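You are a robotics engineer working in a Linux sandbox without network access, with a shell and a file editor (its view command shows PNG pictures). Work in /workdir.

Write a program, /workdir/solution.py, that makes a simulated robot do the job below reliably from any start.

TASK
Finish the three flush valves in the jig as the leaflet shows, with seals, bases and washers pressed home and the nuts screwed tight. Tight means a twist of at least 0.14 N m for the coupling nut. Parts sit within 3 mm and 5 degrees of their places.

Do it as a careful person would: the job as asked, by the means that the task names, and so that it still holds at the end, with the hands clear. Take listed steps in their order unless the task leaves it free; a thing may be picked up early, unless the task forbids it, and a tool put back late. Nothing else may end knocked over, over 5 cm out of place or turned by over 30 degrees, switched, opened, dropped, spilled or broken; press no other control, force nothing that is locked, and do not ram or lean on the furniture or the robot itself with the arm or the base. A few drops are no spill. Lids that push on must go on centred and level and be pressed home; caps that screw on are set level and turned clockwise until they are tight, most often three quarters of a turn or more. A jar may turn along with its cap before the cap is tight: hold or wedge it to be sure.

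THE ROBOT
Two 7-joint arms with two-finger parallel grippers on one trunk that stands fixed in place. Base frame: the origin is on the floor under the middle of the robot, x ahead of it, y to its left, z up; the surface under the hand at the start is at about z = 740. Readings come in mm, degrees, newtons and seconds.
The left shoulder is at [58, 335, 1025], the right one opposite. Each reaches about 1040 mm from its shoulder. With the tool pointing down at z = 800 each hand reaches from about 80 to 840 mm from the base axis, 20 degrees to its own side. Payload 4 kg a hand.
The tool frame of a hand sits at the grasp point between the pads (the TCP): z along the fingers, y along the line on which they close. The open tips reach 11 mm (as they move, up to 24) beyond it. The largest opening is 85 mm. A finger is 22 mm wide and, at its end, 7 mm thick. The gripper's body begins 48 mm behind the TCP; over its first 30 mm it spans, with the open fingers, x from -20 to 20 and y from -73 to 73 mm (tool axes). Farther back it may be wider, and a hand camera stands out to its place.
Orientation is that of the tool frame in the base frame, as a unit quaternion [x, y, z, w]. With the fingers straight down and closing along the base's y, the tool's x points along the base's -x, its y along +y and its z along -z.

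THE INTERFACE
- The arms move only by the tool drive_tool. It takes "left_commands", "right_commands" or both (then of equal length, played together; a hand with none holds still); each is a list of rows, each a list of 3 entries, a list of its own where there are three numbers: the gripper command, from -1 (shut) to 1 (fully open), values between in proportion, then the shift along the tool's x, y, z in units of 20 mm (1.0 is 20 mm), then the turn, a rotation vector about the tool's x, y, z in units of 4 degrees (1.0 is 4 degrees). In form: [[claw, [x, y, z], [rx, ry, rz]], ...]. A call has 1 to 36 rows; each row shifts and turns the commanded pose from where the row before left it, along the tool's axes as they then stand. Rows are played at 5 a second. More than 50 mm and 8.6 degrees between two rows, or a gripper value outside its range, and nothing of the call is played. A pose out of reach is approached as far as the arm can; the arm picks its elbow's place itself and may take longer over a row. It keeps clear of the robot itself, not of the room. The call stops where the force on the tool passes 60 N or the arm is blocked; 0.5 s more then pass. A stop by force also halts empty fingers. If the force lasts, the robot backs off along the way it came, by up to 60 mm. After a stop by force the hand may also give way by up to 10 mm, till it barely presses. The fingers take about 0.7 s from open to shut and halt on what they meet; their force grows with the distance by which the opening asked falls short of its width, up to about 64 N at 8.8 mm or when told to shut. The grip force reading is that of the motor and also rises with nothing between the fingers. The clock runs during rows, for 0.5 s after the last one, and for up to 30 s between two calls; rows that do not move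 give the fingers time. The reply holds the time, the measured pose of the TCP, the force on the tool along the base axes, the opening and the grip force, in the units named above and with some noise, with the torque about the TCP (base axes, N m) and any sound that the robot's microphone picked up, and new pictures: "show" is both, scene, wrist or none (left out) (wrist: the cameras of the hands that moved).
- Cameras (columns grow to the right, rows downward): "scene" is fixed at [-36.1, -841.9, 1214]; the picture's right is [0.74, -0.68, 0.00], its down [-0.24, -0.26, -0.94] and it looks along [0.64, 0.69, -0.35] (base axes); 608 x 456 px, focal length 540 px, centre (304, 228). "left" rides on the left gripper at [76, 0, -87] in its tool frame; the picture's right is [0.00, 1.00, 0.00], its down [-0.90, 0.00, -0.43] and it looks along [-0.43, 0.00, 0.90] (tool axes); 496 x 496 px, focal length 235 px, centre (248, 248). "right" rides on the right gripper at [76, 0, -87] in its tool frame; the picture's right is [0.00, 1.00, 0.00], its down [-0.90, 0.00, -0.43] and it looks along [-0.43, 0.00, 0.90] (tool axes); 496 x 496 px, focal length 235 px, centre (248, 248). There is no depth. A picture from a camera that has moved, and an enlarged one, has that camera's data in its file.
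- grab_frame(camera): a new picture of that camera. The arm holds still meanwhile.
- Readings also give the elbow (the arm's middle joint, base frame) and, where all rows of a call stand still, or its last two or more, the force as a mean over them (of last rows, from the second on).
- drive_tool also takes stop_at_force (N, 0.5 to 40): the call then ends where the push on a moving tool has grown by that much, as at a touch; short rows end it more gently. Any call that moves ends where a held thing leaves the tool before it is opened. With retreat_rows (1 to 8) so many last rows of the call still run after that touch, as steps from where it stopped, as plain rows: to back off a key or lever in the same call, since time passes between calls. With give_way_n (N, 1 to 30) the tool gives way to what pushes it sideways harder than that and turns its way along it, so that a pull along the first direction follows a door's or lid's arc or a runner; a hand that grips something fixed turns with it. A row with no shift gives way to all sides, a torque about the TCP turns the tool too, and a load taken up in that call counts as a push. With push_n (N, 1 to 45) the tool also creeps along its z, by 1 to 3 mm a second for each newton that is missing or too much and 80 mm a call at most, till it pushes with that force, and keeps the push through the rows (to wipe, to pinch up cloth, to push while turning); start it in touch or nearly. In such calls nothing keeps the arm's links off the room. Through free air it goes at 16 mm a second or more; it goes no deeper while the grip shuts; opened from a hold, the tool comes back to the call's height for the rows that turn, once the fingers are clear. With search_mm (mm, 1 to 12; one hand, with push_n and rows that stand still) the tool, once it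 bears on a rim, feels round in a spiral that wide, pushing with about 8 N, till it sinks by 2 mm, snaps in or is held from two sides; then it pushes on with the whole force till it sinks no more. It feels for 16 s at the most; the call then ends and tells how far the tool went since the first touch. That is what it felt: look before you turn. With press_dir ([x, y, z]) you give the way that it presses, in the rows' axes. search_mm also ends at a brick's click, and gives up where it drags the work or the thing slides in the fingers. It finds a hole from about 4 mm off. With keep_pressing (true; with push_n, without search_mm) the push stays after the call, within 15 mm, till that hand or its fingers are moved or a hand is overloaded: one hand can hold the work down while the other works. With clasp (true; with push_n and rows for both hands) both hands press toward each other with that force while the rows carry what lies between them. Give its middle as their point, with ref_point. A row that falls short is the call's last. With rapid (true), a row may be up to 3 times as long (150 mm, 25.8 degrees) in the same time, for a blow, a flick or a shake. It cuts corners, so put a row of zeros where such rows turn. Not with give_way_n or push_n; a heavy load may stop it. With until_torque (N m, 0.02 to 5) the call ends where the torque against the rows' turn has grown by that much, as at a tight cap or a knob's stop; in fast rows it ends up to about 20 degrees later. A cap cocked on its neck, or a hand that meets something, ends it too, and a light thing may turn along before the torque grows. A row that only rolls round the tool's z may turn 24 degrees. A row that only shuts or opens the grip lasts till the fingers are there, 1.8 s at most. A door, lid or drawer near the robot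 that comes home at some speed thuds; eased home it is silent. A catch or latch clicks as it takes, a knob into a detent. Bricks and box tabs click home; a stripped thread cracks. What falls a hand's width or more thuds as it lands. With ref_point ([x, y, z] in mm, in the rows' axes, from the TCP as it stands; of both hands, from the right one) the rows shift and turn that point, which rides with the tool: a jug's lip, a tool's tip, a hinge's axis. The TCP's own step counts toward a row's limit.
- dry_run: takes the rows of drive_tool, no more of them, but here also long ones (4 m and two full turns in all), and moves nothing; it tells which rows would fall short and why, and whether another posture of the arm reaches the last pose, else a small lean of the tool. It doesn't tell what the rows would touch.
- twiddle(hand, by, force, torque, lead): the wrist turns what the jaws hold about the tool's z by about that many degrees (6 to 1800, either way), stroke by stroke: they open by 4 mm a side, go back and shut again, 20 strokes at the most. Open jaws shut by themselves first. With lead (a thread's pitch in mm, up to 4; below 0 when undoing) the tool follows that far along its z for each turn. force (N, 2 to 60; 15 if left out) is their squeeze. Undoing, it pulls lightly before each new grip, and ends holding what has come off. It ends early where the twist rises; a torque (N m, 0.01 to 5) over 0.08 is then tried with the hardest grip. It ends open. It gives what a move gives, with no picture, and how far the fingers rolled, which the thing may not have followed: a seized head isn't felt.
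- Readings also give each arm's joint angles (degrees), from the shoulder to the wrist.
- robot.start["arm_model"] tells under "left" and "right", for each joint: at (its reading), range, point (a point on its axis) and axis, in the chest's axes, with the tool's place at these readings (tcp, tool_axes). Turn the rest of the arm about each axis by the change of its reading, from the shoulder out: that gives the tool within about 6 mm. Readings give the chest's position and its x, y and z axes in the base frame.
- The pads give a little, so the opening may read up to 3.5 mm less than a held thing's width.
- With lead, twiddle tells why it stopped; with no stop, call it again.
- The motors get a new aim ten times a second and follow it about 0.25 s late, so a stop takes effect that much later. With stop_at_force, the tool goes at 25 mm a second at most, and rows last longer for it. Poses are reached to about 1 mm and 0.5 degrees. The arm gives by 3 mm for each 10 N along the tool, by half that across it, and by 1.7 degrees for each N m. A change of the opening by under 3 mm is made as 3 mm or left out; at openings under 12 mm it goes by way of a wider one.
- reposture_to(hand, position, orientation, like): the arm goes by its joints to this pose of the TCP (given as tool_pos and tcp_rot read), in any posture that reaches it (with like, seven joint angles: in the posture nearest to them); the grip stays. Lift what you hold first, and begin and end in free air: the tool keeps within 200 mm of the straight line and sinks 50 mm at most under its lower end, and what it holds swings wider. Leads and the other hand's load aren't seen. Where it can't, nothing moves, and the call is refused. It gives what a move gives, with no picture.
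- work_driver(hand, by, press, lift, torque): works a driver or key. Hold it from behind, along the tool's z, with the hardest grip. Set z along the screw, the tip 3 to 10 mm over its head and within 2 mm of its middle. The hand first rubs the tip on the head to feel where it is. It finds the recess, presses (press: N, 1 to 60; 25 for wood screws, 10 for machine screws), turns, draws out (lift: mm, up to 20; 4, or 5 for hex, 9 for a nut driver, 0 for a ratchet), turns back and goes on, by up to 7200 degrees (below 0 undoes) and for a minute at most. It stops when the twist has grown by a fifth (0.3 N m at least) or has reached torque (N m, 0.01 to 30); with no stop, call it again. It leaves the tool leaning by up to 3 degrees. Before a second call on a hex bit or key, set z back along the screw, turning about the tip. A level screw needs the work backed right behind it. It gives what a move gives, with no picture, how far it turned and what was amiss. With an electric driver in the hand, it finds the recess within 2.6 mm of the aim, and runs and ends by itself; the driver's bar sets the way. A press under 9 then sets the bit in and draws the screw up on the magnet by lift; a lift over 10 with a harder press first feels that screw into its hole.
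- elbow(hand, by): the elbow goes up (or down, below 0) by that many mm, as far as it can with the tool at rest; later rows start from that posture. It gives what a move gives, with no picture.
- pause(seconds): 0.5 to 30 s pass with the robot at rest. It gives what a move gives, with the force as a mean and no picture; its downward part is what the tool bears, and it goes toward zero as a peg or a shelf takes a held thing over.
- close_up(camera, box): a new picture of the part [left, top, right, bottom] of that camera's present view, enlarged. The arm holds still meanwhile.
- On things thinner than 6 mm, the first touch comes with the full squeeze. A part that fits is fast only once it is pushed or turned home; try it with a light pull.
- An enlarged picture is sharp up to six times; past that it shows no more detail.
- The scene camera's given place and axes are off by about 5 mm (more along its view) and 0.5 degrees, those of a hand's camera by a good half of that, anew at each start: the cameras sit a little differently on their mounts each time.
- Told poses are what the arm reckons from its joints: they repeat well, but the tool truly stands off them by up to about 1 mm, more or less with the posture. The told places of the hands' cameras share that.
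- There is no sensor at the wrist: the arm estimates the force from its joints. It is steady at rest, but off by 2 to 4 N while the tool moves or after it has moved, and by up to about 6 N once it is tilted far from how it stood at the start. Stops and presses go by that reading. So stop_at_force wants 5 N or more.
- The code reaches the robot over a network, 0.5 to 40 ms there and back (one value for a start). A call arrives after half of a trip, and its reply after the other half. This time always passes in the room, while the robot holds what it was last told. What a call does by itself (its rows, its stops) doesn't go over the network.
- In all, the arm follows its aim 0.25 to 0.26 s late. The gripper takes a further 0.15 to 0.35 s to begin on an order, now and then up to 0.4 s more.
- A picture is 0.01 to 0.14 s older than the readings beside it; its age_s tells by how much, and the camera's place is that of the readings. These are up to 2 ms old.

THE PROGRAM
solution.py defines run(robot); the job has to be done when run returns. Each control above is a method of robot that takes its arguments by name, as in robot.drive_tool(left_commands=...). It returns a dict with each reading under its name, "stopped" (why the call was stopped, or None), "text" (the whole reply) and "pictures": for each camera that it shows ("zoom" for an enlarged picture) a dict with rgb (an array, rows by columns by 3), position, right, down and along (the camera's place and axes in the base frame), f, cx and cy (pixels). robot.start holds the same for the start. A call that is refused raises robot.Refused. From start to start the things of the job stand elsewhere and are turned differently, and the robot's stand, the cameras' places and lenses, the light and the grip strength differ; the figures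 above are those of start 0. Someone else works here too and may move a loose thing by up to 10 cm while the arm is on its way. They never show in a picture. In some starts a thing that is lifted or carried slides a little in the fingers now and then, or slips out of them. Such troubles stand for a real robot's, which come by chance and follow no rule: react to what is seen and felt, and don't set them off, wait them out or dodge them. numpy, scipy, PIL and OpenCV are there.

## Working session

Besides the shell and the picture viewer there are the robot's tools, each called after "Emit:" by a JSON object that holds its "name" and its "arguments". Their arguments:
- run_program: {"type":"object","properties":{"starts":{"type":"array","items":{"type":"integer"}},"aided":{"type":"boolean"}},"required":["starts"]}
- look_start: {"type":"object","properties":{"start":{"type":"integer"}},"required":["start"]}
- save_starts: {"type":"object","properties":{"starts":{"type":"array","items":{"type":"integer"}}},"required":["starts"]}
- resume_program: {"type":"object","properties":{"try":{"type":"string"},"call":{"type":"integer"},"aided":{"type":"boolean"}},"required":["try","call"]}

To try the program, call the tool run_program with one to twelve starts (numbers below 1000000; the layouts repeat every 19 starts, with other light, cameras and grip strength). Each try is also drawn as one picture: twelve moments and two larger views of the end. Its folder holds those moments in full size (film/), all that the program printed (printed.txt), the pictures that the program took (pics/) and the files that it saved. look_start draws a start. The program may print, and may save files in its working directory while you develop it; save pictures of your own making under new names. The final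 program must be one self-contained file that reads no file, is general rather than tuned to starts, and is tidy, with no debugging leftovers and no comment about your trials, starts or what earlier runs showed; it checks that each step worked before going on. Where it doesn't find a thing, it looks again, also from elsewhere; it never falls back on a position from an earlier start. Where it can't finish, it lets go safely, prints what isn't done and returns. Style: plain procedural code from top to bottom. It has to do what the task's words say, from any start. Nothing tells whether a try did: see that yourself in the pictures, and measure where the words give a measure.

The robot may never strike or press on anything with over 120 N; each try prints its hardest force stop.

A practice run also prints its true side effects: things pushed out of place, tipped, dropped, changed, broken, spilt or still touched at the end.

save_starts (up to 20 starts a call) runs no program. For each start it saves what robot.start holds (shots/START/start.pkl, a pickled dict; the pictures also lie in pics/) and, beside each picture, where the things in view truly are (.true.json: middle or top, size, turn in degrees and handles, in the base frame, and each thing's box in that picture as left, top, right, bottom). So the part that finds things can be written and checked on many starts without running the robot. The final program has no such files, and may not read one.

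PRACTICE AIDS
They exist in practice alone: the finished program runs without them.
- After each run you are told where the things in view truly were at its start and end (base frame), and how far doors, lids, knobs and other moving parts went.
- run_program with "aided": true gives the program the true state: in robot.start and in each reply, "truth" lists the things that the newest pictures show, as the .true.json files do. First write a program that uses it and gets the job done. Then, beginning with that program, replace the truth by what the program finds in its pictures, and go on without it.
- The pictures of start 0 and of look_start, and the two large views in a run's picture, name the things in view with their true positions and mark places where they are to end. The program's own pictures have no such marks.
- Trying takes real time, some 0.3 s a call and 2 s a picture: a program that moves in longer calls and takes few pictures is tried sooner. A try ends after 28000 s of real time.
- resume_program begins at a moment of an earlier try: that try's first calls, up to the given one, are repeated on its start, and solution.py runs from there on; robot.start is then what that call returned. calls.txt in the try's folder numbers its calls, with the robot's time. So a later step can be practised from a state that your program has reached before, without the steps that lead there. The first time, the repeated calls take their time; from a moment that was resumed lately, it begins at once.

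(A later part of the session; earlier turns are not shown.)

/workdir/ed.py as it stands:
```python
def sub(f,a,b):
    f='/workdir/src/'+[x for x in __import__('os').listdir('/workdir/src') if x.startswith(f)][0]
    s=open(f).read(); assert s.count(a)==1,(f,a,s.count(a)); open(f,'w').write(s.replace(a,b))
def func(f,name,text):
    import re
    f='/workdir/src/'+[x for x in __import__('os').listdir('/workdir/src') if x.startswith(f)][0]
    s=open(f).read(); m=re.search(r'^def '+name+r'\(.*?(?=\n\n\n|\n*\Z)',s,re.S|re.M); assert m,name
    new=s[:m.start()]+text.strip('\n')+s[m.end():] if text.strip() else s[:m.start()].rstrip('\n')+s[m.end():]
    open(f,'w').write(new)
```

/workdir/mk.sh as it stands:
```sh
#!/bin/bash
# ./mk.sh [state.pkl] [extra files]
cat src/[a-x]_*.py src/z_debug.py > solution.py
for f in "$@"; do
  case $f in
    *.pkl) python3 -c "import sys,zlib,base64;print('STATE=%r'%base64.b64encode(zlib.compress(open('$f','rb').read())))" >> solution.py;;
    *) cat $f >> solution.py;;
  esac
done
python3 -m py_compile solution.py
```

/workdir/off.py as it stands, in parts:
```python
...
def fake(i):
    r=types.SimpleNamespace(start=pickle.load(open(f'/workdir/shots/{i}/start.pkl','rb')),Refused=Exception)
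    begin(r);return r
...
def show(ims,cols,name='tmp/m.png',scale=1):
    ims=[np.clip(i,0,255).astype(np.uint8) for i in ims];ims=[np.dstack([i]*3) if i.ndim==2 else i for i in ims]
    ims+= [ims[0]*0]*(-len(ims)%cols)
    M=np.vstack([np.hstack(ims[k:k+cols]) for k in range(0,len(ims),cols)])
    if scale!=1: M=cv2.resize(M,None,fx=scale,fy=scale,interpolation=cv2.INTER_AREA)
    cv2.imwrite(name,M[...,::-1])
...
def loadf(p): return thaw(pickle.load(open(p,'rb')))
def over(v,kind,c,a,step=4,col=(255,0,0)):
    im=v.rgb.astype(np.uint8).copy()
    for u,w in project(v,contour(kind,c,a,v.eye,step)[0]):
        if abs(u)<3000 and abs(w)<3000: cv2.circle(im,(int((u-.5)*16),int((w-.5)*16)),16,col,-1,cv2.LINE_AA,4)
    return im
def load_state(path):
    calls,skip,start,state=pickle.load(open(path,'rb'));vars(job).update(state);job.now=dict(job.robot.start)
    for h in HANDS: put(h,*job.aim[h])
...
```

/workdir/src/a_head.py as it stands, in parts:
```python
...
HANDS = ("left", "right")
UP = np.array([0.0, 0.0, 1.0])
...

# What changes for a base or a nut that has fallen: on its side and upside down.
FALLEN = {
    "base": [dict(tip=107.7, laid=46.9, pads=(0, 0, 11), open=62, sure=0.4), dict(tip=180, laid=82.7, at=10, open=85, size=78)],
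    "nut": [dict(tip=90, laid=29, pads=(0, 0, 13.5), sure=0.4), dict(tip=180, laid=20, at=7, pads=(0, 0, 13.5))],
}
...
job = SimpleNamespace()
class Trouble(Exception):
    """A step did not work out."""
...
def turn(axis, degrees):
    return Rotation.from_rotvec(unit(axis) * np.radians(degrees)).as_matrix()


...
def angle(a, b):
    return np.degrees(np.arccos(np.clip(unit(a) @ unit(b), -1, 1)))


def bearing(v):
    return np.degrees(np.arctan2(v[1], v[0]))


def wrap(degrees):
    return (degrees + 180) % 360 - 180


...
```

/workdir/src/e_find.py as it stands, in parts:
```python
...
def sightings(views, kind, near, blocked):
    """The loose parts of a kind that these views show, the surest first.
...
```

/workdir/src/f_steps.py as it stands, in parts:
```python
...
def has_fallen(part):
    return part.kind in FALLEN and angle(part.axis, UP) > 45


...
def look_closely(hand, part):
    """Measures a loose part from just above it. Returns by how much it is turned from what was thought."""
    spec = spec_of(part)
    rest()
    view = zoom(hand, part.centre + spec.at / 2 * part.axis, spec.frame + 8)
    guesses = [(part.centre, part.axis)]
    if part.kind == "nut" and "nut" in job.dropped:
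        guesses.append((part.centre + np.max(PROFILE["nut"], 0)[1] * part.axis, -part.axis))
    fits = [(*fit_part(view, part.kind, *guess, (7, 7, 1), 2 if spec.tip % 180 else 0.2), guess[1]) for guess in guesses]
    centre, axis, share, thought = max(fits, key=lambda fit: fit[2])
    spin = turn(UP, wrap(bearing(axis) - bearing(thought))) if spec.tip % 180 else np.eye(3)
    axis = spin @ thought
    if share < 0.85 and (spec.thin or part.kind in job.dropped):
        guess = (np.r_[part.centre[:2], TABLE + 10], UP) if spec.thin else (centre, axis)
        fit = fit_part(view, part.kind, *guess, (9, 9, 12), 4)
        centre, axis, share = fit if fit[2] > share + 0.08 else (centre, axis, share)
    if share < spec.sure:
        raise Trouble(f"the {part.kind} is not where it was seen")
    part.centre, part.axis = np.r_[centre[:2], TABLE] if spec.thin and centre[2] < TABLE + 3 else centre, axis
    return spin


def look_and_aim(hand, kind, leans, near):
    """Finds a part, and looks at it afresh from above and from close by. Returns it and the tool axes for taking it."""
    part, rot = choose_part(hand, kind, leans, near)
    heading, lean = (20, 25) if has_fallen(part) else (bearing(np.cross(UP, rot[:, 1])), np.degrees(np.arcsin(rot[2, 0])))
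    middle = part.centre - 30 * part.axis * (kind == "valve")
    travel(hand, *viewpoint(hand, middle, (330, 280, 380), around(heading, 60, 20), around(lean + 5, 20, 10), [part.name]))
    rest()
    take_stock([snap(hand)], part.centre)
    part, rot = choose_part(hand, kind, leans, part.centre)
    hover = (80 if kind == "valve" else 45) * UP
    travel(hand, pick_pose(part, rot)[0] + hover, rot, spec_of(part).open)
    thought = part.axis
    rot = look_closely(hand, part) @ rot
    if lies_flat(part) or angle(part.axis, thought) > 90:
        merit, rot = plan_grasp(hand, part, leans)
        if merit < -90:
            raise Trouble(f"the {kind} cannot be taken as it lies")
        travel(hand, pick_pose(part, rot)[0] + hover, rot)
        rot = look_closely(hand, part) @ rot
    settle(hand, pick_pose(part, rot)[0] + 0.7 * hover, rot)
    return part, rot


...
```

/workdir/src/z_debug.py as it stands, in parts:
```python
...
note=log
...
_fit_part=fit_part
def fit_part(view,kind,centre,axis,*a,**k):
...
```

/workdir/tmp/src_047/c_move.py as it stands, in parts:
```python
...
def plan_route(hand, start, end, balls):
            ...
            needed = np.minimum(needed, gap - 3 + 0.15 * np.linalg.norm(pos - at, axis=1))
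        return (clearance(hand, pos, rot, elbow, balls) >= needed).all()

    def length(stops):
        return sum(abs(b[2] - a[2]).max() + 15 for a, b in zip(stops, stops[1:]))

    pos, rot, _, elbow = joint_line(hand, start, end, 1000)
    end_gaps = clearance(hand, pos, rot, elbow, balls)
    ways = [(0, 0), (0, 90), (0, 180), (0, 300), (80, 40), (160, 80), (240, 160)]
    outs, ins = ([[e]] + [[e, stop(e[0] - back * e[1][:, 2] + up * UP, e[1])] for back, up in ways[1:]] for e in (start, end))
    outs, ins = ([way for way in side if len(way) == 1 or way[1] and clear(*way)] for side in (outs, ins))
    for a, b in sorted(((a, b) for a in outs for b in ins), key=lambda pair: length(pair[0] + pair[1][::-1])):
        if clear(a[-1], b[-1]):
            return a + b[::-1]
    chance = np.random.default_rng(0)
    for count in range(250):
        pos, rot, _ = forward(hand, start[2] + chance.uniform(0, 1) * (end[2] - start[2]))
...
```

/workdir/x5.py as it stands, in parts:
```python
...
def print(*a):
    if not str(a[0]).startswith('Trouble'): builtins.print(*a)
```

View /workdir/tmp/m.png

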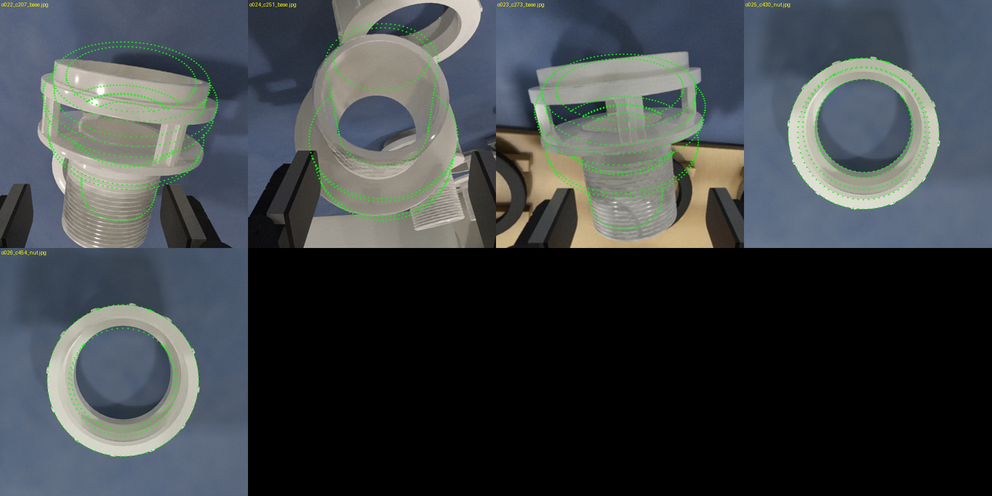

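```bash
cd /workdir && python3 - <<'E'
from ed import *
sub('f_','''        fit = fit_part(view, part.kind, *guess, (9, 9, 12), 4)
''','''        fit = fit_part(view, part.kind, *guess, (9, 9, 12), 4, frame=turn(UP, bearing(axis)), tip=20 * bool(spec.tip % 180))
''')
sub('f_','angle(part.axis, thought) > 90','angle(part.axis, thought) > 10')
sub('c_','''    ways = [(0, 0), (0, 90)''','''    note("endgaps", end_gaps)
    if end_gaps[1] < -10:
        raise Trouble(f"there is no room for the {hand} hand where it has to go")
    ways = [(0, 0), (0, 90)''')
E
cat > tmp/t3.py <<'E'
exec(open('off.py').read())
import time
fake(3);ims=[]
for run,st_,f in (('050_start3','state_*','f022'),('050_start3','','f024'),('050_start10','','f023')):
    views,kind,c,a,args,k=loadf(f'runs/{run}/{f}.pkl');v=views[0]
    c1,a1,s=_fit_part(v,kind,c,a,*args,**k);a1=turn(UP,wrap(bearing(a1)-bearing(a)))@a
    t=time.time();c2,a2,s2=_fit_part(v,kind,c1,a1,(9,9,12),4,frame=turn(UP,bearing(a1)),tip=20);print(s,s2,c2,angle(a2,UP),time.time()-t)
    ims.append(over(v,kind,c2,a2))
show(ims,3,scale=.6)
E
python3 tmp/t3.py
```

```text
0.2812051649928264 0.30559757942511345 [ 587.3 -356.4  779.5] 97.30506286786134 9.493181467056274
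0.22921914357682618 0.2864583333333333 [ 590.9 -348.2  793.9] 108.75134850052915 6.032397747039795
0.23802612481857766 0.21021021021021022 [ 454.2 -282.3  797.1] 110.35185304802263 10.28888487815857
```

View /workdir/tmp/m.png

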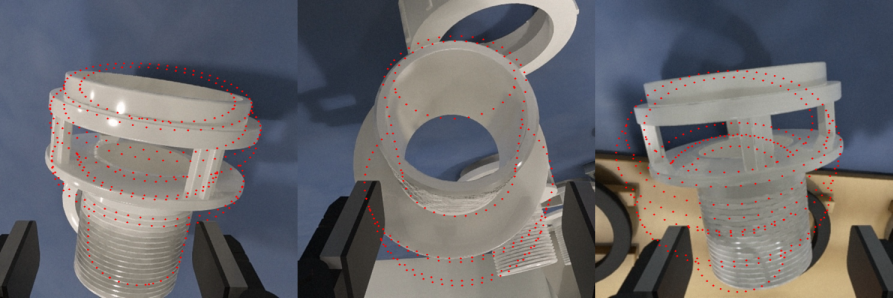

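```bash
cd /workdir && python3 - <<'E'
from ed import *
sub('f_',''', frame=turn(UP, bearing(axis)), tip=20 * bool(spec.tip % 180))
''',''')
''')
sub('a_','''# What changes for a base or a nut that has fallen: on its side and upside down.
FALLEN = {
    "base": [dict(tip=107.7, laid=46.9, pads=(0, 0, 11), open=62, sure=0.4), dict(tip=180, laid=82.7, at=10, open=85, size=78)],
''','''# What changes for a base or a nut that has fallen: on its side, propped up on something, or upside down.
FALLEN = {
    "base": [dict(tip=107.7, laid=46.9, pads=(0, 0, 11), open=62, sure=0.4),
             dict(tip=89, laid=39, pads=(0, 0, 11), open=62, sure=0.4), dict(tip=180, laid=82.7, at=10, open=85, size=78)],
''')
E
cat > tmp/t3.py <<'E'
exec(open('off.py').read())
import time
ims=[]
for run,i,vs,fs in (('050_start3',3,(200,203,210,248),('f022','f024')),('050_start10',10,(205,208,266,269),('f023',))):
    fake(i)
    sts=sorted(glob.glob(f'runs/{run}/state_*.pkl'),key=lambda p:int(p.split('_')[-1][:-4]))
    load_state([p for p in sts if int(p.split('_')[-1][:-4])<=200][-1]);job.dropped={'base'};job.held={h:None for h in HANDS}
    best=None
    for n in vs:
        V=loadf(f'runs/{run}/v{n}.pkl');found=sightings(V,'base',None,["walls","jig","cups","leaflet"])
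        print(run,n,[(np.round(p.centre),round(angle(p.axis,UP)),round(bearing(p.axis))) for p in found if has_fallen(p)])
        best=([p for p in found if has_fallen(p)]+[best])[0]
    for f in fs:
        v=loadf(f'runs/{run}/{f}.pkl')[0][0]
        c,a,s=_fit_part(v,'base',best.centre,best.axis,(7,7,1),2);c2,a2,s2=_fit_part(v,'base',c,a,(9,9,12),4);print(s,s2,c2,angle(a2,UP),bearing(a2))
        ims.append(over(v,'base',c2,a2))
show(ims,3,scale=.6)
E
python3 tmp/t3.py
```

```text
050_start3 200 [(array([ 588., -355.,  776.]), 89, -125), (array([ 588., -348.,  786.]), 108, -118)]
050_start3 203 [(array([ 588., -356.,  777.]), 89, -125), (array([ 589., -354.,  780.]), 108, -125)]
050_start3 210 []
050_start3 248 [(array([ 588., -354.,  776.]), 89, -124), (array([ 593., -349.,  784.]), 108, -126)]
0.2796833773087071 0.36351875808538164 [ 581.8 -353.5  766.9] 85.86811283849073 -124.11543230165435
0.5 0.8044692737430168 [ 587.7 -355.4  777.3] 83.78733138221635 -124.49366616414403
050_start10 205 [(array([ 472., -287.,  780.]), 89, -169), (array([ 466., -288.,  788.]), 108, -170)]
050_start10 208 [(array([ 468., -287.,  778.]), 89, -167)]
050_start10 266 [(array([ 472., -287.,  780.]), 89, -169), (array([ 466., -288.,  788.]), 108, -170)]
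050_start10 269 [(array([ 469., -286.,  779.]), 89, -168), (array([ 465., -287.,  786.]), 108, -169)]
0.2506426735218509 0.25 [ 465.9 -286.2  780.9] 89.26955635960954 -167.26674524747415
```

View /workdir/tmp/m.png

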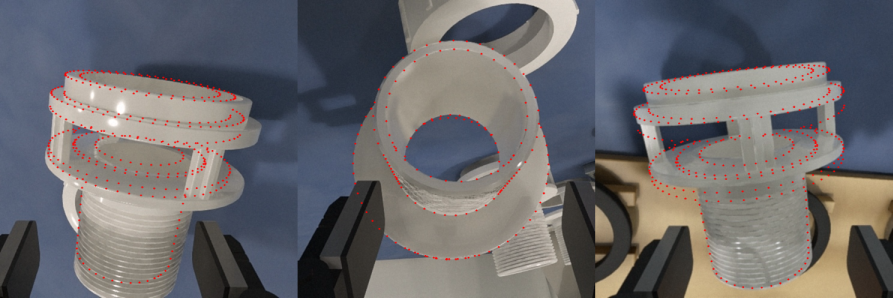

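```bash
cd /workdir && sed -i 's/dict(tip=89, laid=39,/dict(tip=85, laid=38.2,/' src/a_head.py && ./mk.sh
```

```text
(no output)
```

Emit:
{"name": "run_program", "arguments": {"starts": [124,125,126,127,128,129,130,131,132,133,134,135]}}

```text
start 124: the program ran to its end; ended at 1548 s after 856 calls; force stops 0; side effects: none; picture: runs/051_start124/film.png
truly, at the start (base frame, mm): unsealed flush valve middle [449.0, 485.0, 776.0], turned -91.0 degrees; unsealed flush valve middle [461.0, 374.0, 776.0], turned -88.0 degrees; unsealed flush valve middle [473.0, 263.0, 776.0], turned -85.0 degrees; orange seal middle [296.0, -207.0, 761.0], turned -92.0 degrees; valve base middle [687.0, -24.0, 782.0], turned -68.0 degrees; rubber washer middle [386.0, -211.0, 759.0], turned -92.0 degrees; coupling nut middle [382.0, -21.0, 750.0], turned 62.0 degrees; orange seal middle [292.0, -315.0, 761.0], turned -92.0 degrees; valve base middle [526.0, -255.0, 782.0], turned -79.0 degrees; rubber washer middle [382.0, -319.0, 759.0], turned -92.0 degrees; coupling nut middle [781.0, -362.0, 750.0], turned 53.0 degrees; orange seal middle [288.0, -423.0, 761.0], turned -92.0 degrees; valve base middle [547.0, -432.0, 782.0], turned -65.0 degrees; rubber washer middle [378.0, -426.0, 759.0], turned -92.0 degrees; coupling nut middle [626.0, -188.0, 750.0], turned -113.0 degrees; unsealed valve stem middle [461.0, 262.0, 775.0], slid to -0.0 (shut 0.0, open -32.0)
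truly, at the end (base frame, mm): unsealed flush valve middle [500.0, 135.0, 909.0], turned 179.0 degrees; unsealed flush valve middle [500.0, 30.0, 909.0], turned 180.0 degrees; unsealed flush valve middle [500.0, -75.0, 909.0], turned 179.0 degrees; valve base middle [500.0, 134.0, 1003.0], turned -81.0 degrees; rubber washer middle [500.0, 134.0, 999.0], turned -2.0 degrees; coupling nut middle [500.0, -74.0, 1042.0], turned 106.0 degrees; valve base middle [501.0, 30.0, 1003.0], turned -97.0 degrees; rubber washer middle [501.0, 30.0, 999.0], turned 2.0 degrees; coupling nut middle [500.0, 134.0, 1042.0], turned 60.0 degrees; valve base middle [500.0, -75.0, 1003.0], turned -62.0 degrees; rubber washer middle [500.0, -75.0, 999.0], turned -157.0 degrees; coupling nut middle [501.0, 30.0, 1042.0], turned -94.0 degrees; unsealed valve stem middle [500.0, 135.0, 896.0], slid to -0.3 (shut 0.0, open -32.0); seal board middle [337.0, -317.0, 752.0], turned -92.0 degrees; unsealed valve stem middle [500.0, -75.0, 896.0], slid to -0.3 (shut 0.0, open -32.0)
truly, parts that move: unsealed valve stem slides from 0 (shut) to -32 (open) mm: -0 at the start, -32 to -0 on the way, -0.3 at the end
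Trouble: the base has come loose on the left valve
All three valves are finished.
steps done 23 real 2312 s

start 125: the program ran to its end; ended at 1535 s after 825 calls; force stops 0; side effects: none; picture: runs/051_start125/film.png
truly, at the start (base frame, mm): unsealed flush valve middle [499.0, 385.0, 776.0], turned -91.0 degrees; unsealed flush valve middle [511.0, 274.0, 776.0], turned -88.0 degrees; unsealed flush valve middle [523.0, 163.0, 776.0], turned -85.0 degrees; orange seal middle [344.0, -349.0, 761.0], turned -87.0 degrees; valve base middle [745.0, -212.0, 782.0], turned 14.0 degrees; rubber washer middle [434.0, -345.0, 759.0], turned -87.0 degrees; coupling nut middle [424.0, -11.0, 750.0], turned 156.0 degrees; orange seal middle [349.0, -457.0, 761.0], turned -87.0 degrees; valve base middle [672.0, -435.0, 782.0], turned -57.0 degrees; rubber washer middle [439.0, -452.0, 759.0], turned -87.0 degrees; coupling nut middle [538.0, -368.0, 750.0], turned -105.0 degrees; orange seal middle [354.0, -564.0, 761.0], turned -87.0 degrees; valve base middle [668.0, -599.0, 782.0], turned -93.0 degrees; rubber washer middle [443.0, -560.0, 759.0], turned -87.0 degrees; coupling nut middle [539.0, -550.0, 750.0], turned -76.0 degrees; seal board middle [394.0, -455.0, 752.0], turned -87.0 degrees
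truly, at the end (base frame, mm): unsealed flush valve middle [549.0, -70.0, 910.0], turned -179.0 degrees; unsealed flush valve middle [550.0, -175.0, 909.0], turned -180.0 degrees; unsealed flush valve middle [550.0, 35.0, 909.0], turned -180.0 degrees; valve base middle [550.0, 35.0, 1003.0], turned -10.0 degrees; rubber washer middle [550.0, 35.0, 999.0], turned 175.0 degrees; coupling nut middle [550.0, -174.0, 1042.0], turned 176.0 degrees; valve base middle [549.0, -70.0, 1003.0], turned -64.0 degrees; rubber washer middle [549.0, -70.0, 999.0], turned -168.0 degrees; coupling nut middle [549.0, -70.0, 1043.0], turned -94.0 degrees; valve base middle [550.0, -175.0, 1003.0], turned -94.0 degrees; rubber washer middle [550.0, -175.0, 999.0], turned -161.0 degrees; coupling nut middle [550.0, 35.0, 1042.0], turned -80.0 degrees; unsealed valve stem middle [550.0, -175.0, 896.0], slid to -0.3 (shut 0.0, open -32.0); seal board middle [394.0, -454.0, 752.0], turned -87.0 degrees; unsealed valve stem middle [549.0, -70.0, 896.0], slid to -0.5 (shut 0.0, open -32.0)
truly, parts that move: unsealed valve stem slides from 0 (shut) to -32 (open) mm: -0 at the start, -32 to 0.1 on the way, -0.5 at the end
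All three valves are finished.
steps done 23 real 2160 s

start 126: the program ran to its end; ended at 1530 s after 842 calls; force stops 0; side effects: none; picture: runs/051_start126/film.png
truly, at the start (base frame, mm): unsealed flush valve middle [449.0, 435.0, 776.0], turned -91.0 degrees; unsealed flush valve middle [461.0, 324.0, 776.0], turned -88.0 degrees; unsealed flush valve middle [473.0, 213.0, 776.0], turned -85.0 degrees; orange seal middle [292.0, -246.0, 761.0], turned -87.0 degrees; valve base middle [373.0, -50.0, 782.0], turned -180.0 degrees; rubber washer middle [382.0, -241.0, 759.0], turned -87.0 degrees; coupling nut middle [327.0, -607.0, 750.0], turned 22.0 degrees; orange seal middle [299.0, -354.0, 761.0], turned -87.0 degrees; valve base middle [698.0, -83.0, 782.0], turned 51.0 degrees; rubber washer middle [389.0, -349.0, 759.0], turned -87.0 degrees; coupling nut middle [562.0, -347.0, 750.0], turned -88.0 degrees; orange seal middle [305.0, -462.0, 761.0], turned -87.0 degrees; valve base middle [688.0, -220.0, 782.0], turned -128.0 degrees; rubber washer middle [395.0, -457.0, 759.0], turned -87.0 degrees; coupling nut middle [591.0, -438.0, 750.0], turned 57.0 degrees; seal board middle [344.0, -352.0, 752.0], turned -87.0 degrees
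truly, at the end (base frame, mm): unsealed flush valve middle [500.0, 85.0, 909.0], turned -180.0 degrees; unsealed flush valve middle [499.0, -20.0, 910.0], turned -180.0 degrees; unsealed flush valve middle [499.0, -125.0, 910.0], turned 179.0 degrees; valve base middle [499.0, 85.0, 1003.0], turned -151.0 degrees; rubber washer middle [499.0, 85.0, 999.0], turned 10.0 degrees; coupling nut middle [499.0, 85.0, 1042.0], turned 30.0 degrees; valve base middle [499.0, -19.0, 1003.0], turned 52.0 degrees; rubber washer middle [499.0, -19.0, 999.0], turned -159.0 degrees; coupling nut middle [500.0, -124.0, 1043.0], turned -76.0 degrees; valve base middle [500.0, -125.0, 1003.0], turned -134.0 degrees; rubber washer middle [500.0, -125.0, 999.0], turned -167.0 degrees; coupling nut middle [499.0, -19.0, 1043.0], turned 79.0 degrees; seal board middle [344.0, -352.0, 752.0], turned -87.0 degrees; unsealed valve stem middle [499.0, -125.0, 896.0], slid to -0.5 (shut 0.0, open -32.0); unsealed valve stem middle [499.0, 85.0, 896.0], slid to -0.4 (shut 0.0, open -32.0)
truly, parts that move: unsealed valve stem slides from 0 (shut) to -32 (open) mm: -0 at the start, -32 to 0.1 on the way, -0.4 at the end
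All three valves are finished.
steps done 23 real 2190 s

start 127: the program ran to its end; ended at 1576 s after 906 calls; force stops 0; side effects: none; picture: runs/051_start127/film.png
truly, at the start (base frame, mm): unsealed flush valve middle [549.0, 485.0, 776.0], turned -91.0 degrees; unsealed flush valve middle [561.0, 374.0, 776.0], turned -88.0 degrees; unsealed flush valve middle [573.0, 263.0, 776.0], turned -85.0 degrees; orange seal middle [389.0, -222.0, 761.0], turned -89.0 degrees; valve base middle [598.0, -215.0, 782.0], turned -87.0 degrees; rubber washer middle [479.0, -220.0, 759.0], turned -89.0 degrees; orange seal middle [391.0, -330.0, 761.0], turned -89.0 degrees; valve base middle [420.0, -68.0, 782.0], turned 65.0 degrees; rubber washer middle [481.0, -328.0, 759.0], turned -89.0 degrees; coupling nut middle [612.0, -352.0, 750.0], turned -85.0 degrees; orange seal middle [393.0, -438.0, 761.0], turned -89.0 degrees; valve base middle [720.0, -392.0, 782.0], turned 138.0 degrees; rubber washer middle [483.0, -436.0, 759.0], turned -89.0 degrees; coupling nut middle [602.0, -487.0, 750.0], turned 104.0 degrees; unsealed valve stem middle [561.0, 262.0, 775.0], slid to -0.0 (shut 0.0, open -32.0); seal board middle [436.0, -329.0, 752.0], turned -89.0 degrees
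truly, at the end (base frame, mm): unsealed flush valve middle [600.0, 135.0, 909.0], turned 180.0 degrees; unsealed flush valve middle [599.0, 30.0, 910.0], turned 177.0 degrees; unsealed flush valve middle [600.0, -75.0, 909.0], turned 180.0 degrees; valve base middle [600.0, 31.0, 1003.0], turned -116.0 degrees; rubber washer middle [600.0, 135.0, 999.0], turned -171.0 degrees; coupling nut middle [600.0, -74.0, 1042.0], turned -118.0 degrees; valve base middle [600.0, 135.0, 1003.0], turned 74.0 degrees; rubber washer middle [600.0, 31.0, 999.0], turned 173.0 degrees; coupling nut middle [600.0, 31.0, 1043.0], turned -98.0 degrees; valve base middle [600.0, -74.0, 1003.0], turned 133.0 degrees; rubber washer middle [600.0, -74.0, 999.0], turned -163.0 degrees; coupling nut middle [601.0, 136.0, 1042.0], turned 114.0 degrees; seal board middle [436.0, -329.0, 752.0], turned -89.0 degrees; unsealed valve stem middle [600.0, 135.0, 896.0], slid to -0.3 (shut 0.0, open -32.0)
truly, parts that move: unsealed valve stem slides from 0 (shut) to -32 (open) mm: -0 at the start, -32 to 0.9 on the way, -0.3 at the end
All three valves are finished.
steps done 23 real 2296 s

start 128: the program ran to its end; ended at 1567 s after 847 calls; force stops 0; side effects: none; picture: runs/051_start128/film.png
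truly, at the start (base frame, mm): unsealed flush valve middle [449.0, 385.0, 776.0], turned -91.0 degrees; unsealed flush valve middle [461.0, 274.0, 776.0], turned -88.0 degrees; unsealed flush valve middle [473.0, 163.0, 776.0], turned -85.0 degrees; orange seal middle [302.0, -329.0, 761.0], turned -93.0 degrees; valve base middle [325.0, -153.0, 782.0], turned 0.0 degrees; rubber washer middle [392.0, -334.0, 759.0], turned -93.0 degrees; coupling nut middle [346.0, -32.0, 750.0], turned -65.0 degrees; orange seal middle [296.0, -437.0, 761.0], turned -93.0 degrees; valve base middle [556.0, -490.0, 782.0], turned -172.0 degrees; rubber washer middle [386.0, -442.0, 759.0], turned -93.0 degrees; coupling nut middle [517.0, -332.0, 750.0], turned -58.0 degrees; orange seal middle [290.0, -545.0, 761.0], turned -93.0 degrees; valve base middle [799.0, -481.0, 782.0], turned -103.0 degrees; rubber washer middle [379.0, -550.0, 759.0], turned -93.0 degrees; coupling nut middle [533.0, -637.0, 750.0], turned -174.0 degrees; seal board middle [341.0, -440.0, 752.0], turned -93.0 degrees
truly, at the end (base frame, mm): unsealed flush valve middle [499.0, 35.0, 910.0], turned -178.0 degrees; unsealed flush valve middle [500.0, -175.0, 909.0], turned -179.0 degrees; coupling nut middle [500.0, -174.0, 1042.0], turned -16.0 degrees; valve base middle [500.0, -175.0, 1003.0], turned -108.0 degrees; unsealed valve stem middle [500.0, -175.0, 896.0], slid to -0.3 (shut 0.0, open -32.0); seal board middle [341.0, -440.0, 752.0], turned -93.0 degrees; unsealed valve stem middle [500.0, -70.0, 896.0], slid to -0.3 (shut 0.0, open -32.0); leaflet middle [767.0, 318.0, 873.0], turned -80.0 degrees
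truly, parts that move: unsealed valve stem slides from 0 (shut) to -32 (open) mm: -0 at the start, -32 to 0.1 on the way, -0.3 at the end
Trouble: the nut is not where it was seen
All three valves are finished.
steps done 23 real 2216 s

start 129: the program ran to its end; ended at 1475 s after 816 calls; force stops 0; side effects: none; picture: runs/051_start129/film.png
truly, at the start (base frame, mm): unsealed flush valve middle [599.0, 485.0, 776.0], turned -91.0 degrees; unsealed flush valve middle [611.0, 374.0, 776.0], turned -88.0 degrees; unsealed flush valve middle [623.0, 263.0, 776.0], turned -85.0 degrees; orange seal middle [445.0, -188.0, 761.0], turned -88.0 degrees; valve base middle [815.0, -34.0, 782.0], turned -149.0 degrees; rubber washer middle [535.0, -185.0, 759.0], turned -88.0 degrees; coupling nut middle [636.0, -222.0, 750.0], turned 10.0 degrees; orange seal middle [450.0, -296.0, 761.0], turned -88.0 degrees; valve base middle [649.0, -338.0, 782.0], turned 13.0 degrees; rubber washer middle [540.0, -293.0, 759.0], turned -88.0 degrees; coupling nut middle [946.0, -437.0, 750.0], turned 42.0 degrees; orange seal middle [454.0, -404.0, 761.0], turned -88.0 degrees; valve base middle [468.0, -536.0, 782.0], turned 88.0 degrees; rubber washer middle [544.0, -401.0, 759.0], turned -88.0 degrees; coupling nut middle [672.0, -447.0, 750.0], turned -65.0 degrees; seal board middle [495.0, -294.0, 752.0], turned -88.0 degrees
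truly, at the end (base frame, mm): unsealed flush valve middle [649.0, 135.0, 910.0], turned 180.0 degrees; unsealed flush valve middle [650.0, 30.0, 909.0], turned 179.0 degrees; unsealed flush valve middle [650.0, -75.0, 909.0], turned 179.0 degrees; orange seal middle [650.0, 135.0, 987.0], turned -24.0 degrees; valve base middle [650.0, 135.0, 1003.0], turned -165.0 degrees; rubber washer middle [650.0, 135.0, 999.0], turned -157.0 degrees; coupling nut middle [650.0, -74.0, 1042.0], turned 30.0 degrees; orange seal middle [650.0, 30.0, 987.0], turned -135.0 degrees; valve base middle [650.0, 30.0, 1003.0], turned -18.0 degrees; rubber washer middle [650.0, 30.0, 999.0], turned 156.0 degrees; coupling nut middle [650.0, 135.0, 1043.0], turned 65.0 degrees; orange seal middle [650.0, -75.0, 987.0], turned -124.0 degrees; valve base middle [650.0, -75.0, 1003.0], turned 86.0 degrees; rubber washer middle [650.0, -75.0, 999.0], turned -160.0 degrees; coupling nut middle [650.0, 31.0, 1042.0], turned -73.0 degrees; seal board middle [495.0, -294.0, 752.0], turned -88.0 degrees
truly, parts that move: unsealed valve stem slides from 0 (shut) to -32 (open) mm: -0 at the start, -32 to 0.1 on the way, -0.5 at the end
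All three valves are finished.
steps done 23 real 2164 s

start 130: the program ran to its end; ended at 1465 s after 822 calls; force stops 0; side effects: none; picture: runs/051_start130/film.png
truly, at the start (base frame, mm): unsealed flush valve middle [599.0, 485.0, 776.0], turned -91.0 degrees; unsealed flush valve middle [611.0, 374.0, 776.0], turned -88.0 degrees; unsealed flush valve middle [623.0, 263.0, 776.0], turned -85.0 degrees; orange seal middle [434.0, -217.0, 761.0], turned -89.0 degrees; valve base middle [685.0, -253.0, 782.0], turned 117.0 degrees; rubber washer middle [524.0, -215.0, 759.0], turned -89.0 degrees; coupling nut middle [457.0, -69.0, 750.0], turned -179.0 degrees; orange seal middle [436.0, -325.0, 761.0], turned -89.0 degrees; valve base middle [820.0, -273.0, 782.0], turned 102.0 degrees; rubber washer middle [526.0, -323.0, 759.0], turned -89.0 degrees; coupling nut middle [553.0, 29.0, 750.0], turned -22.0 degrees; orange seal middle [438.0, -433.0, 761.0], turned -89.0 degrees; valve base middle [739.0, -542.0, 782.0], turned -141.0 degrees; rubber washer middle [528.0, -431.0, 759.0], turned -89.0 degrees; coupling nut middle [720.0, -400.0, 750.0], turned -114.0 degrees; seal board middle [481.0, -324.0, 752.0], turned -89.0 degrees
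truly, at the end (base frame, mm): unsealed flush valve middle [650.0, 135.0, 909.0], turned -179.0 degrees; unsealed flush valve middle [650.0, 30.0, 909.0], turned 180.0 degrees; unsealed flush valve middle [650.0, -75.0, 909.0], turned 179.0 degrees; valve base middle [650.0, 135.0, 1003.0], turned 114.0 degrees; rubber washer middle [650.0, 135.0, 999.0], turned 16.0 degrees; coupling nut middle [651.0, 31.0, 1042.0], turned -144.0 degrees; valve base middle [651.0, 31.0, 1003.0], turned 96.0 degrees; rubber washer middle [651.0, 31.0, 999.0], turned 12.0 degrees; coupling nut middle [650.0, -74.0, 1042.0], turned -2.0 degrees; valve base middle [650.0, -74.0, 1003.0], turned -142.0 degrees; rubber washer middle [650.0, -74.0, 999.0], turned 18.0 degrees; coupling nut middle [650.0, 135.0, 1042.0], turned -98.0 degrees; seal board middle [481.0, -324.0, 752.0], turned -89.0 degrees; unsealed valve stem middle [649.0, 135.0, 896.0], slid to -0.4 (shut 0.0, open -32.0)
truly, parts that move: unsealed valve stem slides from 0 (shut) to -32 (open) mm: -0 at the start, -32 to 0.1 on the way, -0.4 at the end
All three valves are finished.
steps done 23 real 2094 s

start 131: the program ran to its end; ended at 1509 s after 833 calls; force stops 0; side effects: none; picture: runs/051_start131/film.png
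truly, at the start (base frame, mm): unsealed flush valve middle [499.0, 485.0, 776.0], turned -91.0 degrees; unsealed flush valve middle [511.0, 374.0, 776.0], turned -88.0 degrees; unsealed flush valve middle [523.0, 263.0, 776.0], turned -85.0 degrees; orange seal middle [340.0, -226.0, 761.0], turned -92.0 degrees; valve base middle [733.0, -143.0, 782.0], turned -108.0 degrees; rubber washer middle [430.0, -229.0, 759.0], turned -92.0 degrees; coupling nut middle [564.0, -207.0, 750.0], turned 37.0 degrees; orange seal middle [336.0, -334.0, 761.0], turned -92.0 degrees; valve base middle [761.0, -334.0, 782.0], turned -163.0 degrees; rubber washer middle [426.0, -337.0, 759.0], turned -92.0 degrees; coupling nut middle [411.0, -35.0, 750.0], turned 174.0 degrees; orange seal middle [332.0, -442.0, 761.0], turned -92.0 degrees; valve base middle [602.0, -342.0, 782.0], turned 80.0 degrees; rubber washer middle [422.0, -445.0, 759.0], turned -92.0 degrees; coupling nut middle [803.0, -470.0, 750.0], turned 99.0 degrees; seal board middle [381.0, -335.0, 752.0], turned -92.0 degrees
truly, at the end (base frame, mm): unsealed flush valve middle [549.0, 135.0, 909.0], turned 179.0 degrees; unsealed flush valve middle [549.0, -75.0, 909.0], turned 180.0 degrees; valve base middle [550.0, 135.0, 1003.0], turned -116.0 degrees; valve base middle [550.0, -75.0, 1003.0], turned -164.0 degrees; rubber washer middle [550.0, -75.0, 999.0], turned -158.0 degrees; coupling nut middle [550.0, 135.0, 1042.0], turned 110.0 degrees; seal board middle [381.0, -335.0, 752.0], turned -92.0 degrees; unsealed valve stem middle [549.0, 135.0, 896.0], slid to -0.5 (shut 0.0, open -32.0); unsealed valve stem middle [549.0, -75.0, 896.0], slid to -0.4 (shut 0.0, open -32.0)
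truly, parts that move: unsealed valve stem slides from 0 (shut) to -32 (open) mm: -0 at the start, -32 to 0.1 on the way, -0.4 at the end
All three valves are finished.
steps done 23 real 2145 s

start 132: the program ran to its end; ended at 466 s after 262 calls; force stops 0; side effects: none; picture: runs/051_start132/film.png
truly, at the start (base frame, mm): unsealed flush valve middle [499.0, 485.0, 776.0], turned -91.0 degrees; unsealed flush valve middle [511.0, 374.0, 776.0], turned -88.0 degrees; unsealed flush valve middle [523.0, 263.0, 776.0], turned -85.0 degrees; orange seal middle [334.0, -172.0, 761.0], turned -91.0 degrees; valve base middle [787.0, -239.0, 782.0], turned -108.0 degrees; rubber washer middle [424.0, -174.0, 759.0], turned -91.0 degrees; coupling nut middle [719.0, -16.0, 750.0], turned -47.0 degrees; orange seal middle [332.0, -280.0, 761.0], turned -91.0 degrees; valve base middle [600.0, -309.0, 782.0], turned -71.0 degrees; rubber washer middle [422.0, -282.0, 759.0], turned -91.0 degrees; coupling nut middle [682.0, -164.0, 750.0], turned 20.0 degrees; orange seal middle [330.0, -388.0, 761.0], turned -91.0 degrees; valve base middle [735.0, -371.0, 782.0], turned -134.0 degrees; rubber washer middle [420.0, -390.0, 759.0], turned -91.0 degrees; coupling nut middle [467.0, -520.0, 750.0], turned 92.0 degrees; unsealed valve stem middle [511.0, 262.0, 775.0], slid to -0.0 (shut 0.0, open -32.0)
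truly, at the end (base frame, mm): unsealed flush valve middle [549.0, 135.0, 910.0], turned 180.0 degrees; unsealed flush valve middle [550.0, 30.0, 909.0], turned -179.0 degrees; unsealed flush valve middle [550.0, -73.0, 910.0], turned -177.0 degrees; orange seal middle [549.0, 135.0, 987.0], turned 4.0 degrees; valve base middle [787.0, -239.0, 782.0], turned -108.0 degrees; rubber washer middle [424.0, -174.0, 759.0], turned -91.0 degrees; coupling nut middle [719.0, -16.0, 750.0], turned -47.0 degrees; orange seal middle [551.0, 29.0, 987.0], turned 164.0 degrees; valve base middle [600.0, -309.0, 782.0], turned -71.0 degrees; rubber washer middle [422.0, -282.0, 759.0], turned -91.0 degrees; coupling nut middle [682.0, -164.0, 750.0], turned 20.0 degrees; orange seal middle [551.0, -67.0, 987.0], turned 176.0 degrees; valve base middle [735.0, -371.0, 782.0], turned -134.0 degrees; rubber washer middle [420.0, -390.0, 759.0], turned -91.0 degrees; coupling nut middle [467.0, -520.0, 750.0], turned 92.0 degrees; unsealed valve stem middle [549.0, 135.0, 896.0], slid to -0.5 (shut 0.0, open -32.0)
truly, parts that move: unsealed valve stem slides from 0 (shut) to -32 (open) mm: -0 at the start, -32 to -0 on the way, -0.5 at the end
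Trouble: the top of the right valve cannot be made out
Trouble: the top of the right valve cannot be made out
Trouble: the top of the right valve cannot be made out
Trouble: the top of the right valve cannot be made out
Trouble: the top of the right valve cannot be made out
Trouble: the top of the right valve cannot be made out
Trouble: the top of the right valve cannot be made out
Trouble: the top of the right valve cannot be made out
Not done: pressing the seal onto the right valve; pressing the base onto the left valve; pressing the base onto the middle valve; pressing the base onto the right valve; pressing the washer onto the left valve; pressing the washer onto the middle valve; pressing the washer onto the right valve; screwing the nut onto the right valve; setting the right valve straight; screwing the nut onto the middle valve; setting the middle valve straight; screwing the nut onto the left valve; setting the left valve straight.
steps done 11 real 559 s

start 133: the program ran to its end; ended at 1462 s after 848 calls; force stops 0; side effects: none; picture: runs/051_start133/film.png
truly, at the start (base frame, mm): unsealed flush valve middle [599.0, 535.0, 776.0], turned -91.0 degrees; unsealed flush valve middle [611.0, 424.0, 776.0], turned -88.0 degrees; unsealed flush valve middle [623.0, 313.0, 776.0], turned -85.0 degrees; orange seal middle [432.0, -150.0, 761.0], turned -91.0 degrees; valve base middle [846.0, -28.0, 782.0], turned 122.0 degrees; rubber washer middle [522.0, -152.0, 759.0], turned -91.0 degrees; coupling nut middle [529.0, 158.0, 750.0], turned 70.0 degrees; orange seal middle [430.0, -257.0, 761.0], turned -91.0 degrees; valve base middle [655.0, -130.0, 782.0], turned 51.0 degrees; rubber washer middle [520.0, -260.0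, 759.0], turned -91.0 degrees; coupling nut middle [758.0, -272.0, 750.0], turned -45.0 degrees; orange seal middle [427.0, -365.0, 761.0], turned -91.0 degrees; valve base middle [806.0, -440.0, 782.0], turned -133.0 degrees; rubber washer middle [517.0, -368.0, 759.0], turned -91.0 degrees; coupling nut middle [627.0, -425.0, 750.0], turned -103.0 degrees; unsealed valve stem middle [611.0, 312.0, 775.0], slid to -0.0 (shut 0.0, open -32.0)
truly, at the end (base frame, mm): unsealed flush valve middle [649.0, 185.0, 910.0], turned 179.0 degrees; unsealed flush valve middle [650.0, 80.0, 909.0], turned 180.0 degrees; unsealed flush valve middle [650.0, -25.0, 910.0], turned 178.0 degrees; orange seal middle [650.0, 186.0, 987.0], turned -37.0 degrees; valve base middle [650.0, 186.0, 1003.0], turned 119.0 degrees; rubber washer middle [650.0, 186.0, 999.0], turned 7.0 degrees; coupling nut middle [650.0, -23.0, 1043.0], turned 81.0 degrees; valve base middle [650.0, 80.0, 1003.0], turned 37.0 degrees; rubber washer middle [650.0, 80.0, 999.0], turned 16.0 degrees; coupling nut middle [650.0, 80.0, 1042.0], turned -28.0 degrees; valve base middle [650.0, -24.0, 1003.0], turned -160.0 degrees; rubber washer middle [650.0, -24.0, 999.0], turned 13.0 degrees; coupling nut middle [651.0, 186.0, 1043.0], turned -86.0 degrees; unsealed valve stem middle [649.0, 185.0, 897.0], slid to -0.5 (shut 0.0, open -32.0); seal board middle [475.0, -259.0, 752.0], turned -91.0 degrees
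truly, parts that move: unsealed valve stem slides from 0 (shut) to -32 (open) mm: -0 at the start, -32 to 0.1 on the way, -0.5 at the end
Trouble: the base is not where it was seen
All three valves are finished.
steps done 23 real 2095 s

start 134: the program ran to its end; ended at 1507 s after 819 calls; force stops 0; side effects: none; picture: runs/051_start134/film.png
truly, at the start (base frame, mm): unsealed flush valve middle [449.0, 485.0, 776.0], turned -91.0 degrees; unsealed flush valve middle [461.0, 374.0, 776.0], turned -88.0 degrees; unsealed flush valve middle [473.0, 263.0, 776.0], turned -85.0 degrees; orange seal middle [279.0, -176.0, 761.0], turned -83.0 degrees; valve base middle [634.0, 9.0, 782.0], turned -26.0 degrees; rubber washer middle [369.0, -166.0, 759.0], turned -83.0 degrees; coupling nut middle [289.0, -40.0, 750.0], turned 162.0 degrees; orange seal middle [292.0, -284.0, 761.0], turned -83.0 degrees; valve base middle [682.0, -338.0, 782.0], turned 102.0 degrees; rubber washer middle [381.0, -273.0, 759.0], turned -83.0 degrees; coupling nut middle [579.0, -310.0, 750.0], turned -123.0 degrees; orange seal middle [304.0, -391.0, 761.0], turned -83.0 degrees; valve base middle [695.0, -191.0, 782.0], turned 158.0 degrees; rubber washer middle [394.0, -381.0, 759.0], turned -83.0 degrees; coupling nut middle [498.0, -433.0, 750.0], turned -76.0 degrees; unsealed valve stem middle [461.0, 262.0, 775.0], slid to -0.0 (shut 0.0, open -32.0)
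truly, at the end (base frame, mm): unsealed flush valve middle [500.0, 135.0, 909.0], turned -180.0 degrees; unsealed flush valve middle [499.0, 30.0, 910.0], turned -179.0 degrees; unsealed flush valve middle [500.0, -75.0, 909.0], turned 179.0 degrees; valve base middle [500.0, 134.0, 1003.0], turned -133.0 degrees; rubber washer middle [500.0, 134.0, 999.0], turned -5.0 degrees; coupling nut middle [500.0, -76.0, 1042.0], turned -128.0 degrees; valve base middle [500.0, -76.0, 1003.0], turned 102.0 degrees; rubber washer middle [500.0, 30.0, 999.0], turned 14.0 degrees; coupling nut middle [501.0, 29.0, 1043.0], turned -110.0 degrees; valve base middle [501.0, 30.0, 1003.0], turned 152.0 degrees; rubber washer middle [500.0, -76.0, 999.0], turned -159.0 degrees; coupling nut middle [501.0, 134.0, 1042.0], turned -94.0 degrees; unsealed valve stem middle [499.0, 135.0, 897.0], slid to -0.3 (shut 0.0, open -32.0); seal board middle [337.0, -278.0, 752.0], turned -83.0 degrees; unsealed valve stem middle [500.0, -75.0, 896.0], slid to -0.3 (shut 0.0, open -32.0)
truly, parts that move: unsealed valve stem slides from 0 (shut) to -32 (open) mm: -0 at the start, -32 to -0 on the way, -0.3 at the end
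All three valves are finished.
steps done 23 real 2188 s

start 135: the program ran to its end; ended at 1468 s after 829 calls; force stops 0; side effects: none; picture: runs/051_start135/film.png
truly, at the start (base frame, mm): unsealed flush valve middle [549.0, 485.0, 776.0], turned -91.0 degrees; unsealed flush valve middle [561.0, 374.0, 776.0], turned -88.0 degrees; unsealed flush valve middle [573.0, 263.0, 776.0], turned -85.0 degrees; orange seal middle [397.0, -168.0, 761.0], turned -92.0 degrees; valve base middle [799.0, -305.0, 782.0], turned 17.0 degrees; rubber washer middle [486.0, -172.0, 759.0], turned -92.0 degrees; coupling nut middle [464.0, -61.0, 750.0], turned -73.0 degrees; orange seal middle [392.0, -276.0, 761.0], turned -92.0 degrees; valve base middle [861.0, -89.0, 782.0], turned -179.0 degrees; rubber washer middle [482.0, -280.0, 759.0], turned -92.0 degrees; coupling nut middle [587.0, -240.0, 750.0], turned 35.0 degrees; orange seal middle [388.0, -384.0, 761.0], turned -92.0 degrees; valve base middle [693.0, -483.0, 782.0], turned 68.0 degrees; rubber washer middle [477.0, -388.0, 759.0], turned -92.0 degrees; coupling nut middle [530.0, -527.0, 750.0], turned 65.0 degrees; unsealed valve stem middle [561.0, 262.0, 775.0], slid to -0.0 (shut 0.0, open -32.0)
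truly, at the end (base frame, mm): unsealed flush valve middle [600.0, 135.0, 909.0], turned -180.0 degrees; unsealed flush valve middle [600.0, 30.0, 910.0], turned 179.0 degrees; unsealed flush valve middle [600.0, -75.0, 909.0], turned 179.0 degrees; valve base middle [601.0, 29.0, 1003.0], turned 0.0 degrees; rubber washer middle [600.0, 135.0, 999.0], turned -157.0 degrees; coupling nut middle [601.0, -76.0, 1042.0], turned -53.0 degrees; valve base middle [600.0, 135.0, 1003.0], turned 179.0 degrees; rubber washer middle [601.0, 29.0, 999.0], turned -172.0 degrees; coupling nut middle [601.0, 29.0, 1042.0], turned 38.0 degrees; valve base middle [601.0, -76.0, 1003.0], turned 70.0 degrees; rubber washer middle [601.0, -76.0, 999.0], turned -158.0 degrees; coupling nut middle [600.0, 135.0, 1042.0], turned 82.0 degrees; seal board middle [437.0, -278.0, 752.0], turned -92.0 degrees; unsealed valve stem middle [600.0, 135.0, 896.0], slid to -0.4 (shut 0.0, open -32.0); leaflet middle [779.0, 480.0, 873.0], turned -91.0 degrees
truly, parts that move: unsealed valve stem slides from 0 (shut) to -32 (open) mm: -0 at the start, -32 to 0.1 on the way, -0.4 at the end
All three valves are finished.
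steps done 23 real 2085 s
```

```bash
cd /workdir && grep -v "endgaps\| far " runs/051_start132/log.txt | awk -F'[][|]' '$2>=205&&$2<=246' | sed -E 's/ aim-.* F / F /; s/ q \[.*//' | cut -c1-170 | head -50; cat runs/051_*/log.txt | grep endgaps | sed -E 's/.*endgaps \[ *//; s/\]//' | awk '{print $2}' | sort -n | head -8 | tr '\n' ' '; grep -c leant runs/051_*/log.txt | grep -v ":0"
```

```text
[206|385] fit seal [551.   27.8 984.4] moved [ 0.4  0.1 -0.2] axis [ 0.4 -0.3] share 0.98 o30 
[206|385] top -0.21
[206|385] ===== fit_push right valve seal real 455 cpu 51
[206|385] leans {25: 0, 30: -2, 35: -4, 40: -6, 20: -2, 15: -4, 10: -6}
[206|385]   plan seal 6 -3 hd 120 ln 25
[209|397] travel r [ 379.1 -473.2  967. ] hd 120 ln 30 F [-0.2, 0.0, -2.1] w 75.20 ff 0.10
[211|398] stock b(599,-311) b(786,-241) b(734,-373) n(467,-521) n(682,-166) n(718,-19) s(331,-390) w(422,-284) w(420,-391) w(424,-176)
[211|398]   plan seal 6 -3 hd 120 ln 25
[212|404] travel r [ 332.7 -392.6  817.8] hd 120 ln 25 F [2.3, -0.4, -1.6] w 75.20 ff 0.20
[214|405] fit seal [ 330.3 -389.3  758.5] moved [-0.4  0.5 -0.5] axis [0. 0.] share 0.97 o31 
[220|412] grip 48 r [ 332.  -392.3  772.5] hd 120 ln 25 F [1.0, 0.2, -1.1] w 57.30 ff 53.90
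[223|423] travel r [ 493.  -101.8 1027.3] hd 25 ln 25 F [0.4, -0.2, -1.3] w 56.80 ff 52.20
[225|424] fit seal [ 494.2 -102.4 1022.5] moved [-1.8 -2.   9.3] axis [-4.1 -1.6] share 0.89 o32 
[225|424] hold [-0.5  1.   3.2] lean 20.4 roll -0.5
[226|424] fit valve [549.4 -76.8 909. ] moved [-0.7 -1.7 -0.5] axis [ 0.2 -0.2] share 0.76 o33 
[226|424] fit valve [549.9 -76.7 908.5] moved [-0.3  0.2 -0.5] axis [-0.1 -0.3] share 0.84 o34 
[226|424] fit valve [550.1 -76.7 908.3] moved [-0.3  0.2 -0.2] axis [-0.2 -0.3] share 0.83 o35 
[231|432] lower 1.1 r [549.  -76.3 989.8] hd 25 ln 21 F [0.6, 0.0, -0.1] w 56.80 ff 52.00
[232|432]    >> drive_tool heard: snap F [-1.0, -1.8, 14.6] 15
[234|435] press True r [548.8 -76.8 988.4] hd 25 ln 21 F [-0.3, -1.0, 0.2] w 56.80 ff 51.80
[235|436] grip 75 r [548.7 -76.7 988.2] hd 25 ln 21 F [-1.2, -0.2, -1.3] w 76.50 ff 0.00
[238|438] fit seal [550.3 -76.8 980.3] moved [ 0.6  0.2 -3.7] axis [-0.5 -0.2] share 0.32 o36 
[238|438] fit valve [548.1 -82.1 909.3] moved [-2.3 -5.2  1. ] axis [-0.8 -0.2] share 0.21 o37 
[238|438] TROUBLE the top of the right valve cannot be made out 
[238|438] recovered
[238|438] ===== fit_push right valve seal real 513 cpu 58
[241|440] fit seal [550.5 -76.4 980. ] moved [ 0.8  0.6 -4. ] axis [-0.8 -0.3] share 0.38 o38 
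[241|440] fit valve [548.3 -81.9 909.2] moved [-2.2 -5.1  0.9] axis [-0.7  0.1] share 0.21 o39 
[241|440] TROUBLE the top of the right valve cannot be made out 
[241|440] recovered
[241|440] ===== fit_push right valve seal real 518 cpu 59
[244|443] fit seal [547.4 -79.4 982.6] moved [-2.4 -2.4 -1.4] axis [-0.1 -0.1] share 0.24 o40 
[244|443] fit valve [542.8 -85.7 909. ] moved [-7.6 -8.9  0.7] axis [-0.1 -0.3] share 0.20 o41 
[244|443] TROUBLE the top of the right valve cannot be made out 
[244|443] recovered
[244|443] ===== fit_push right valve seal real 522 cpu 60
13.7 13.8 13.9 14. 14. 14.1 14.2 14.4 
```

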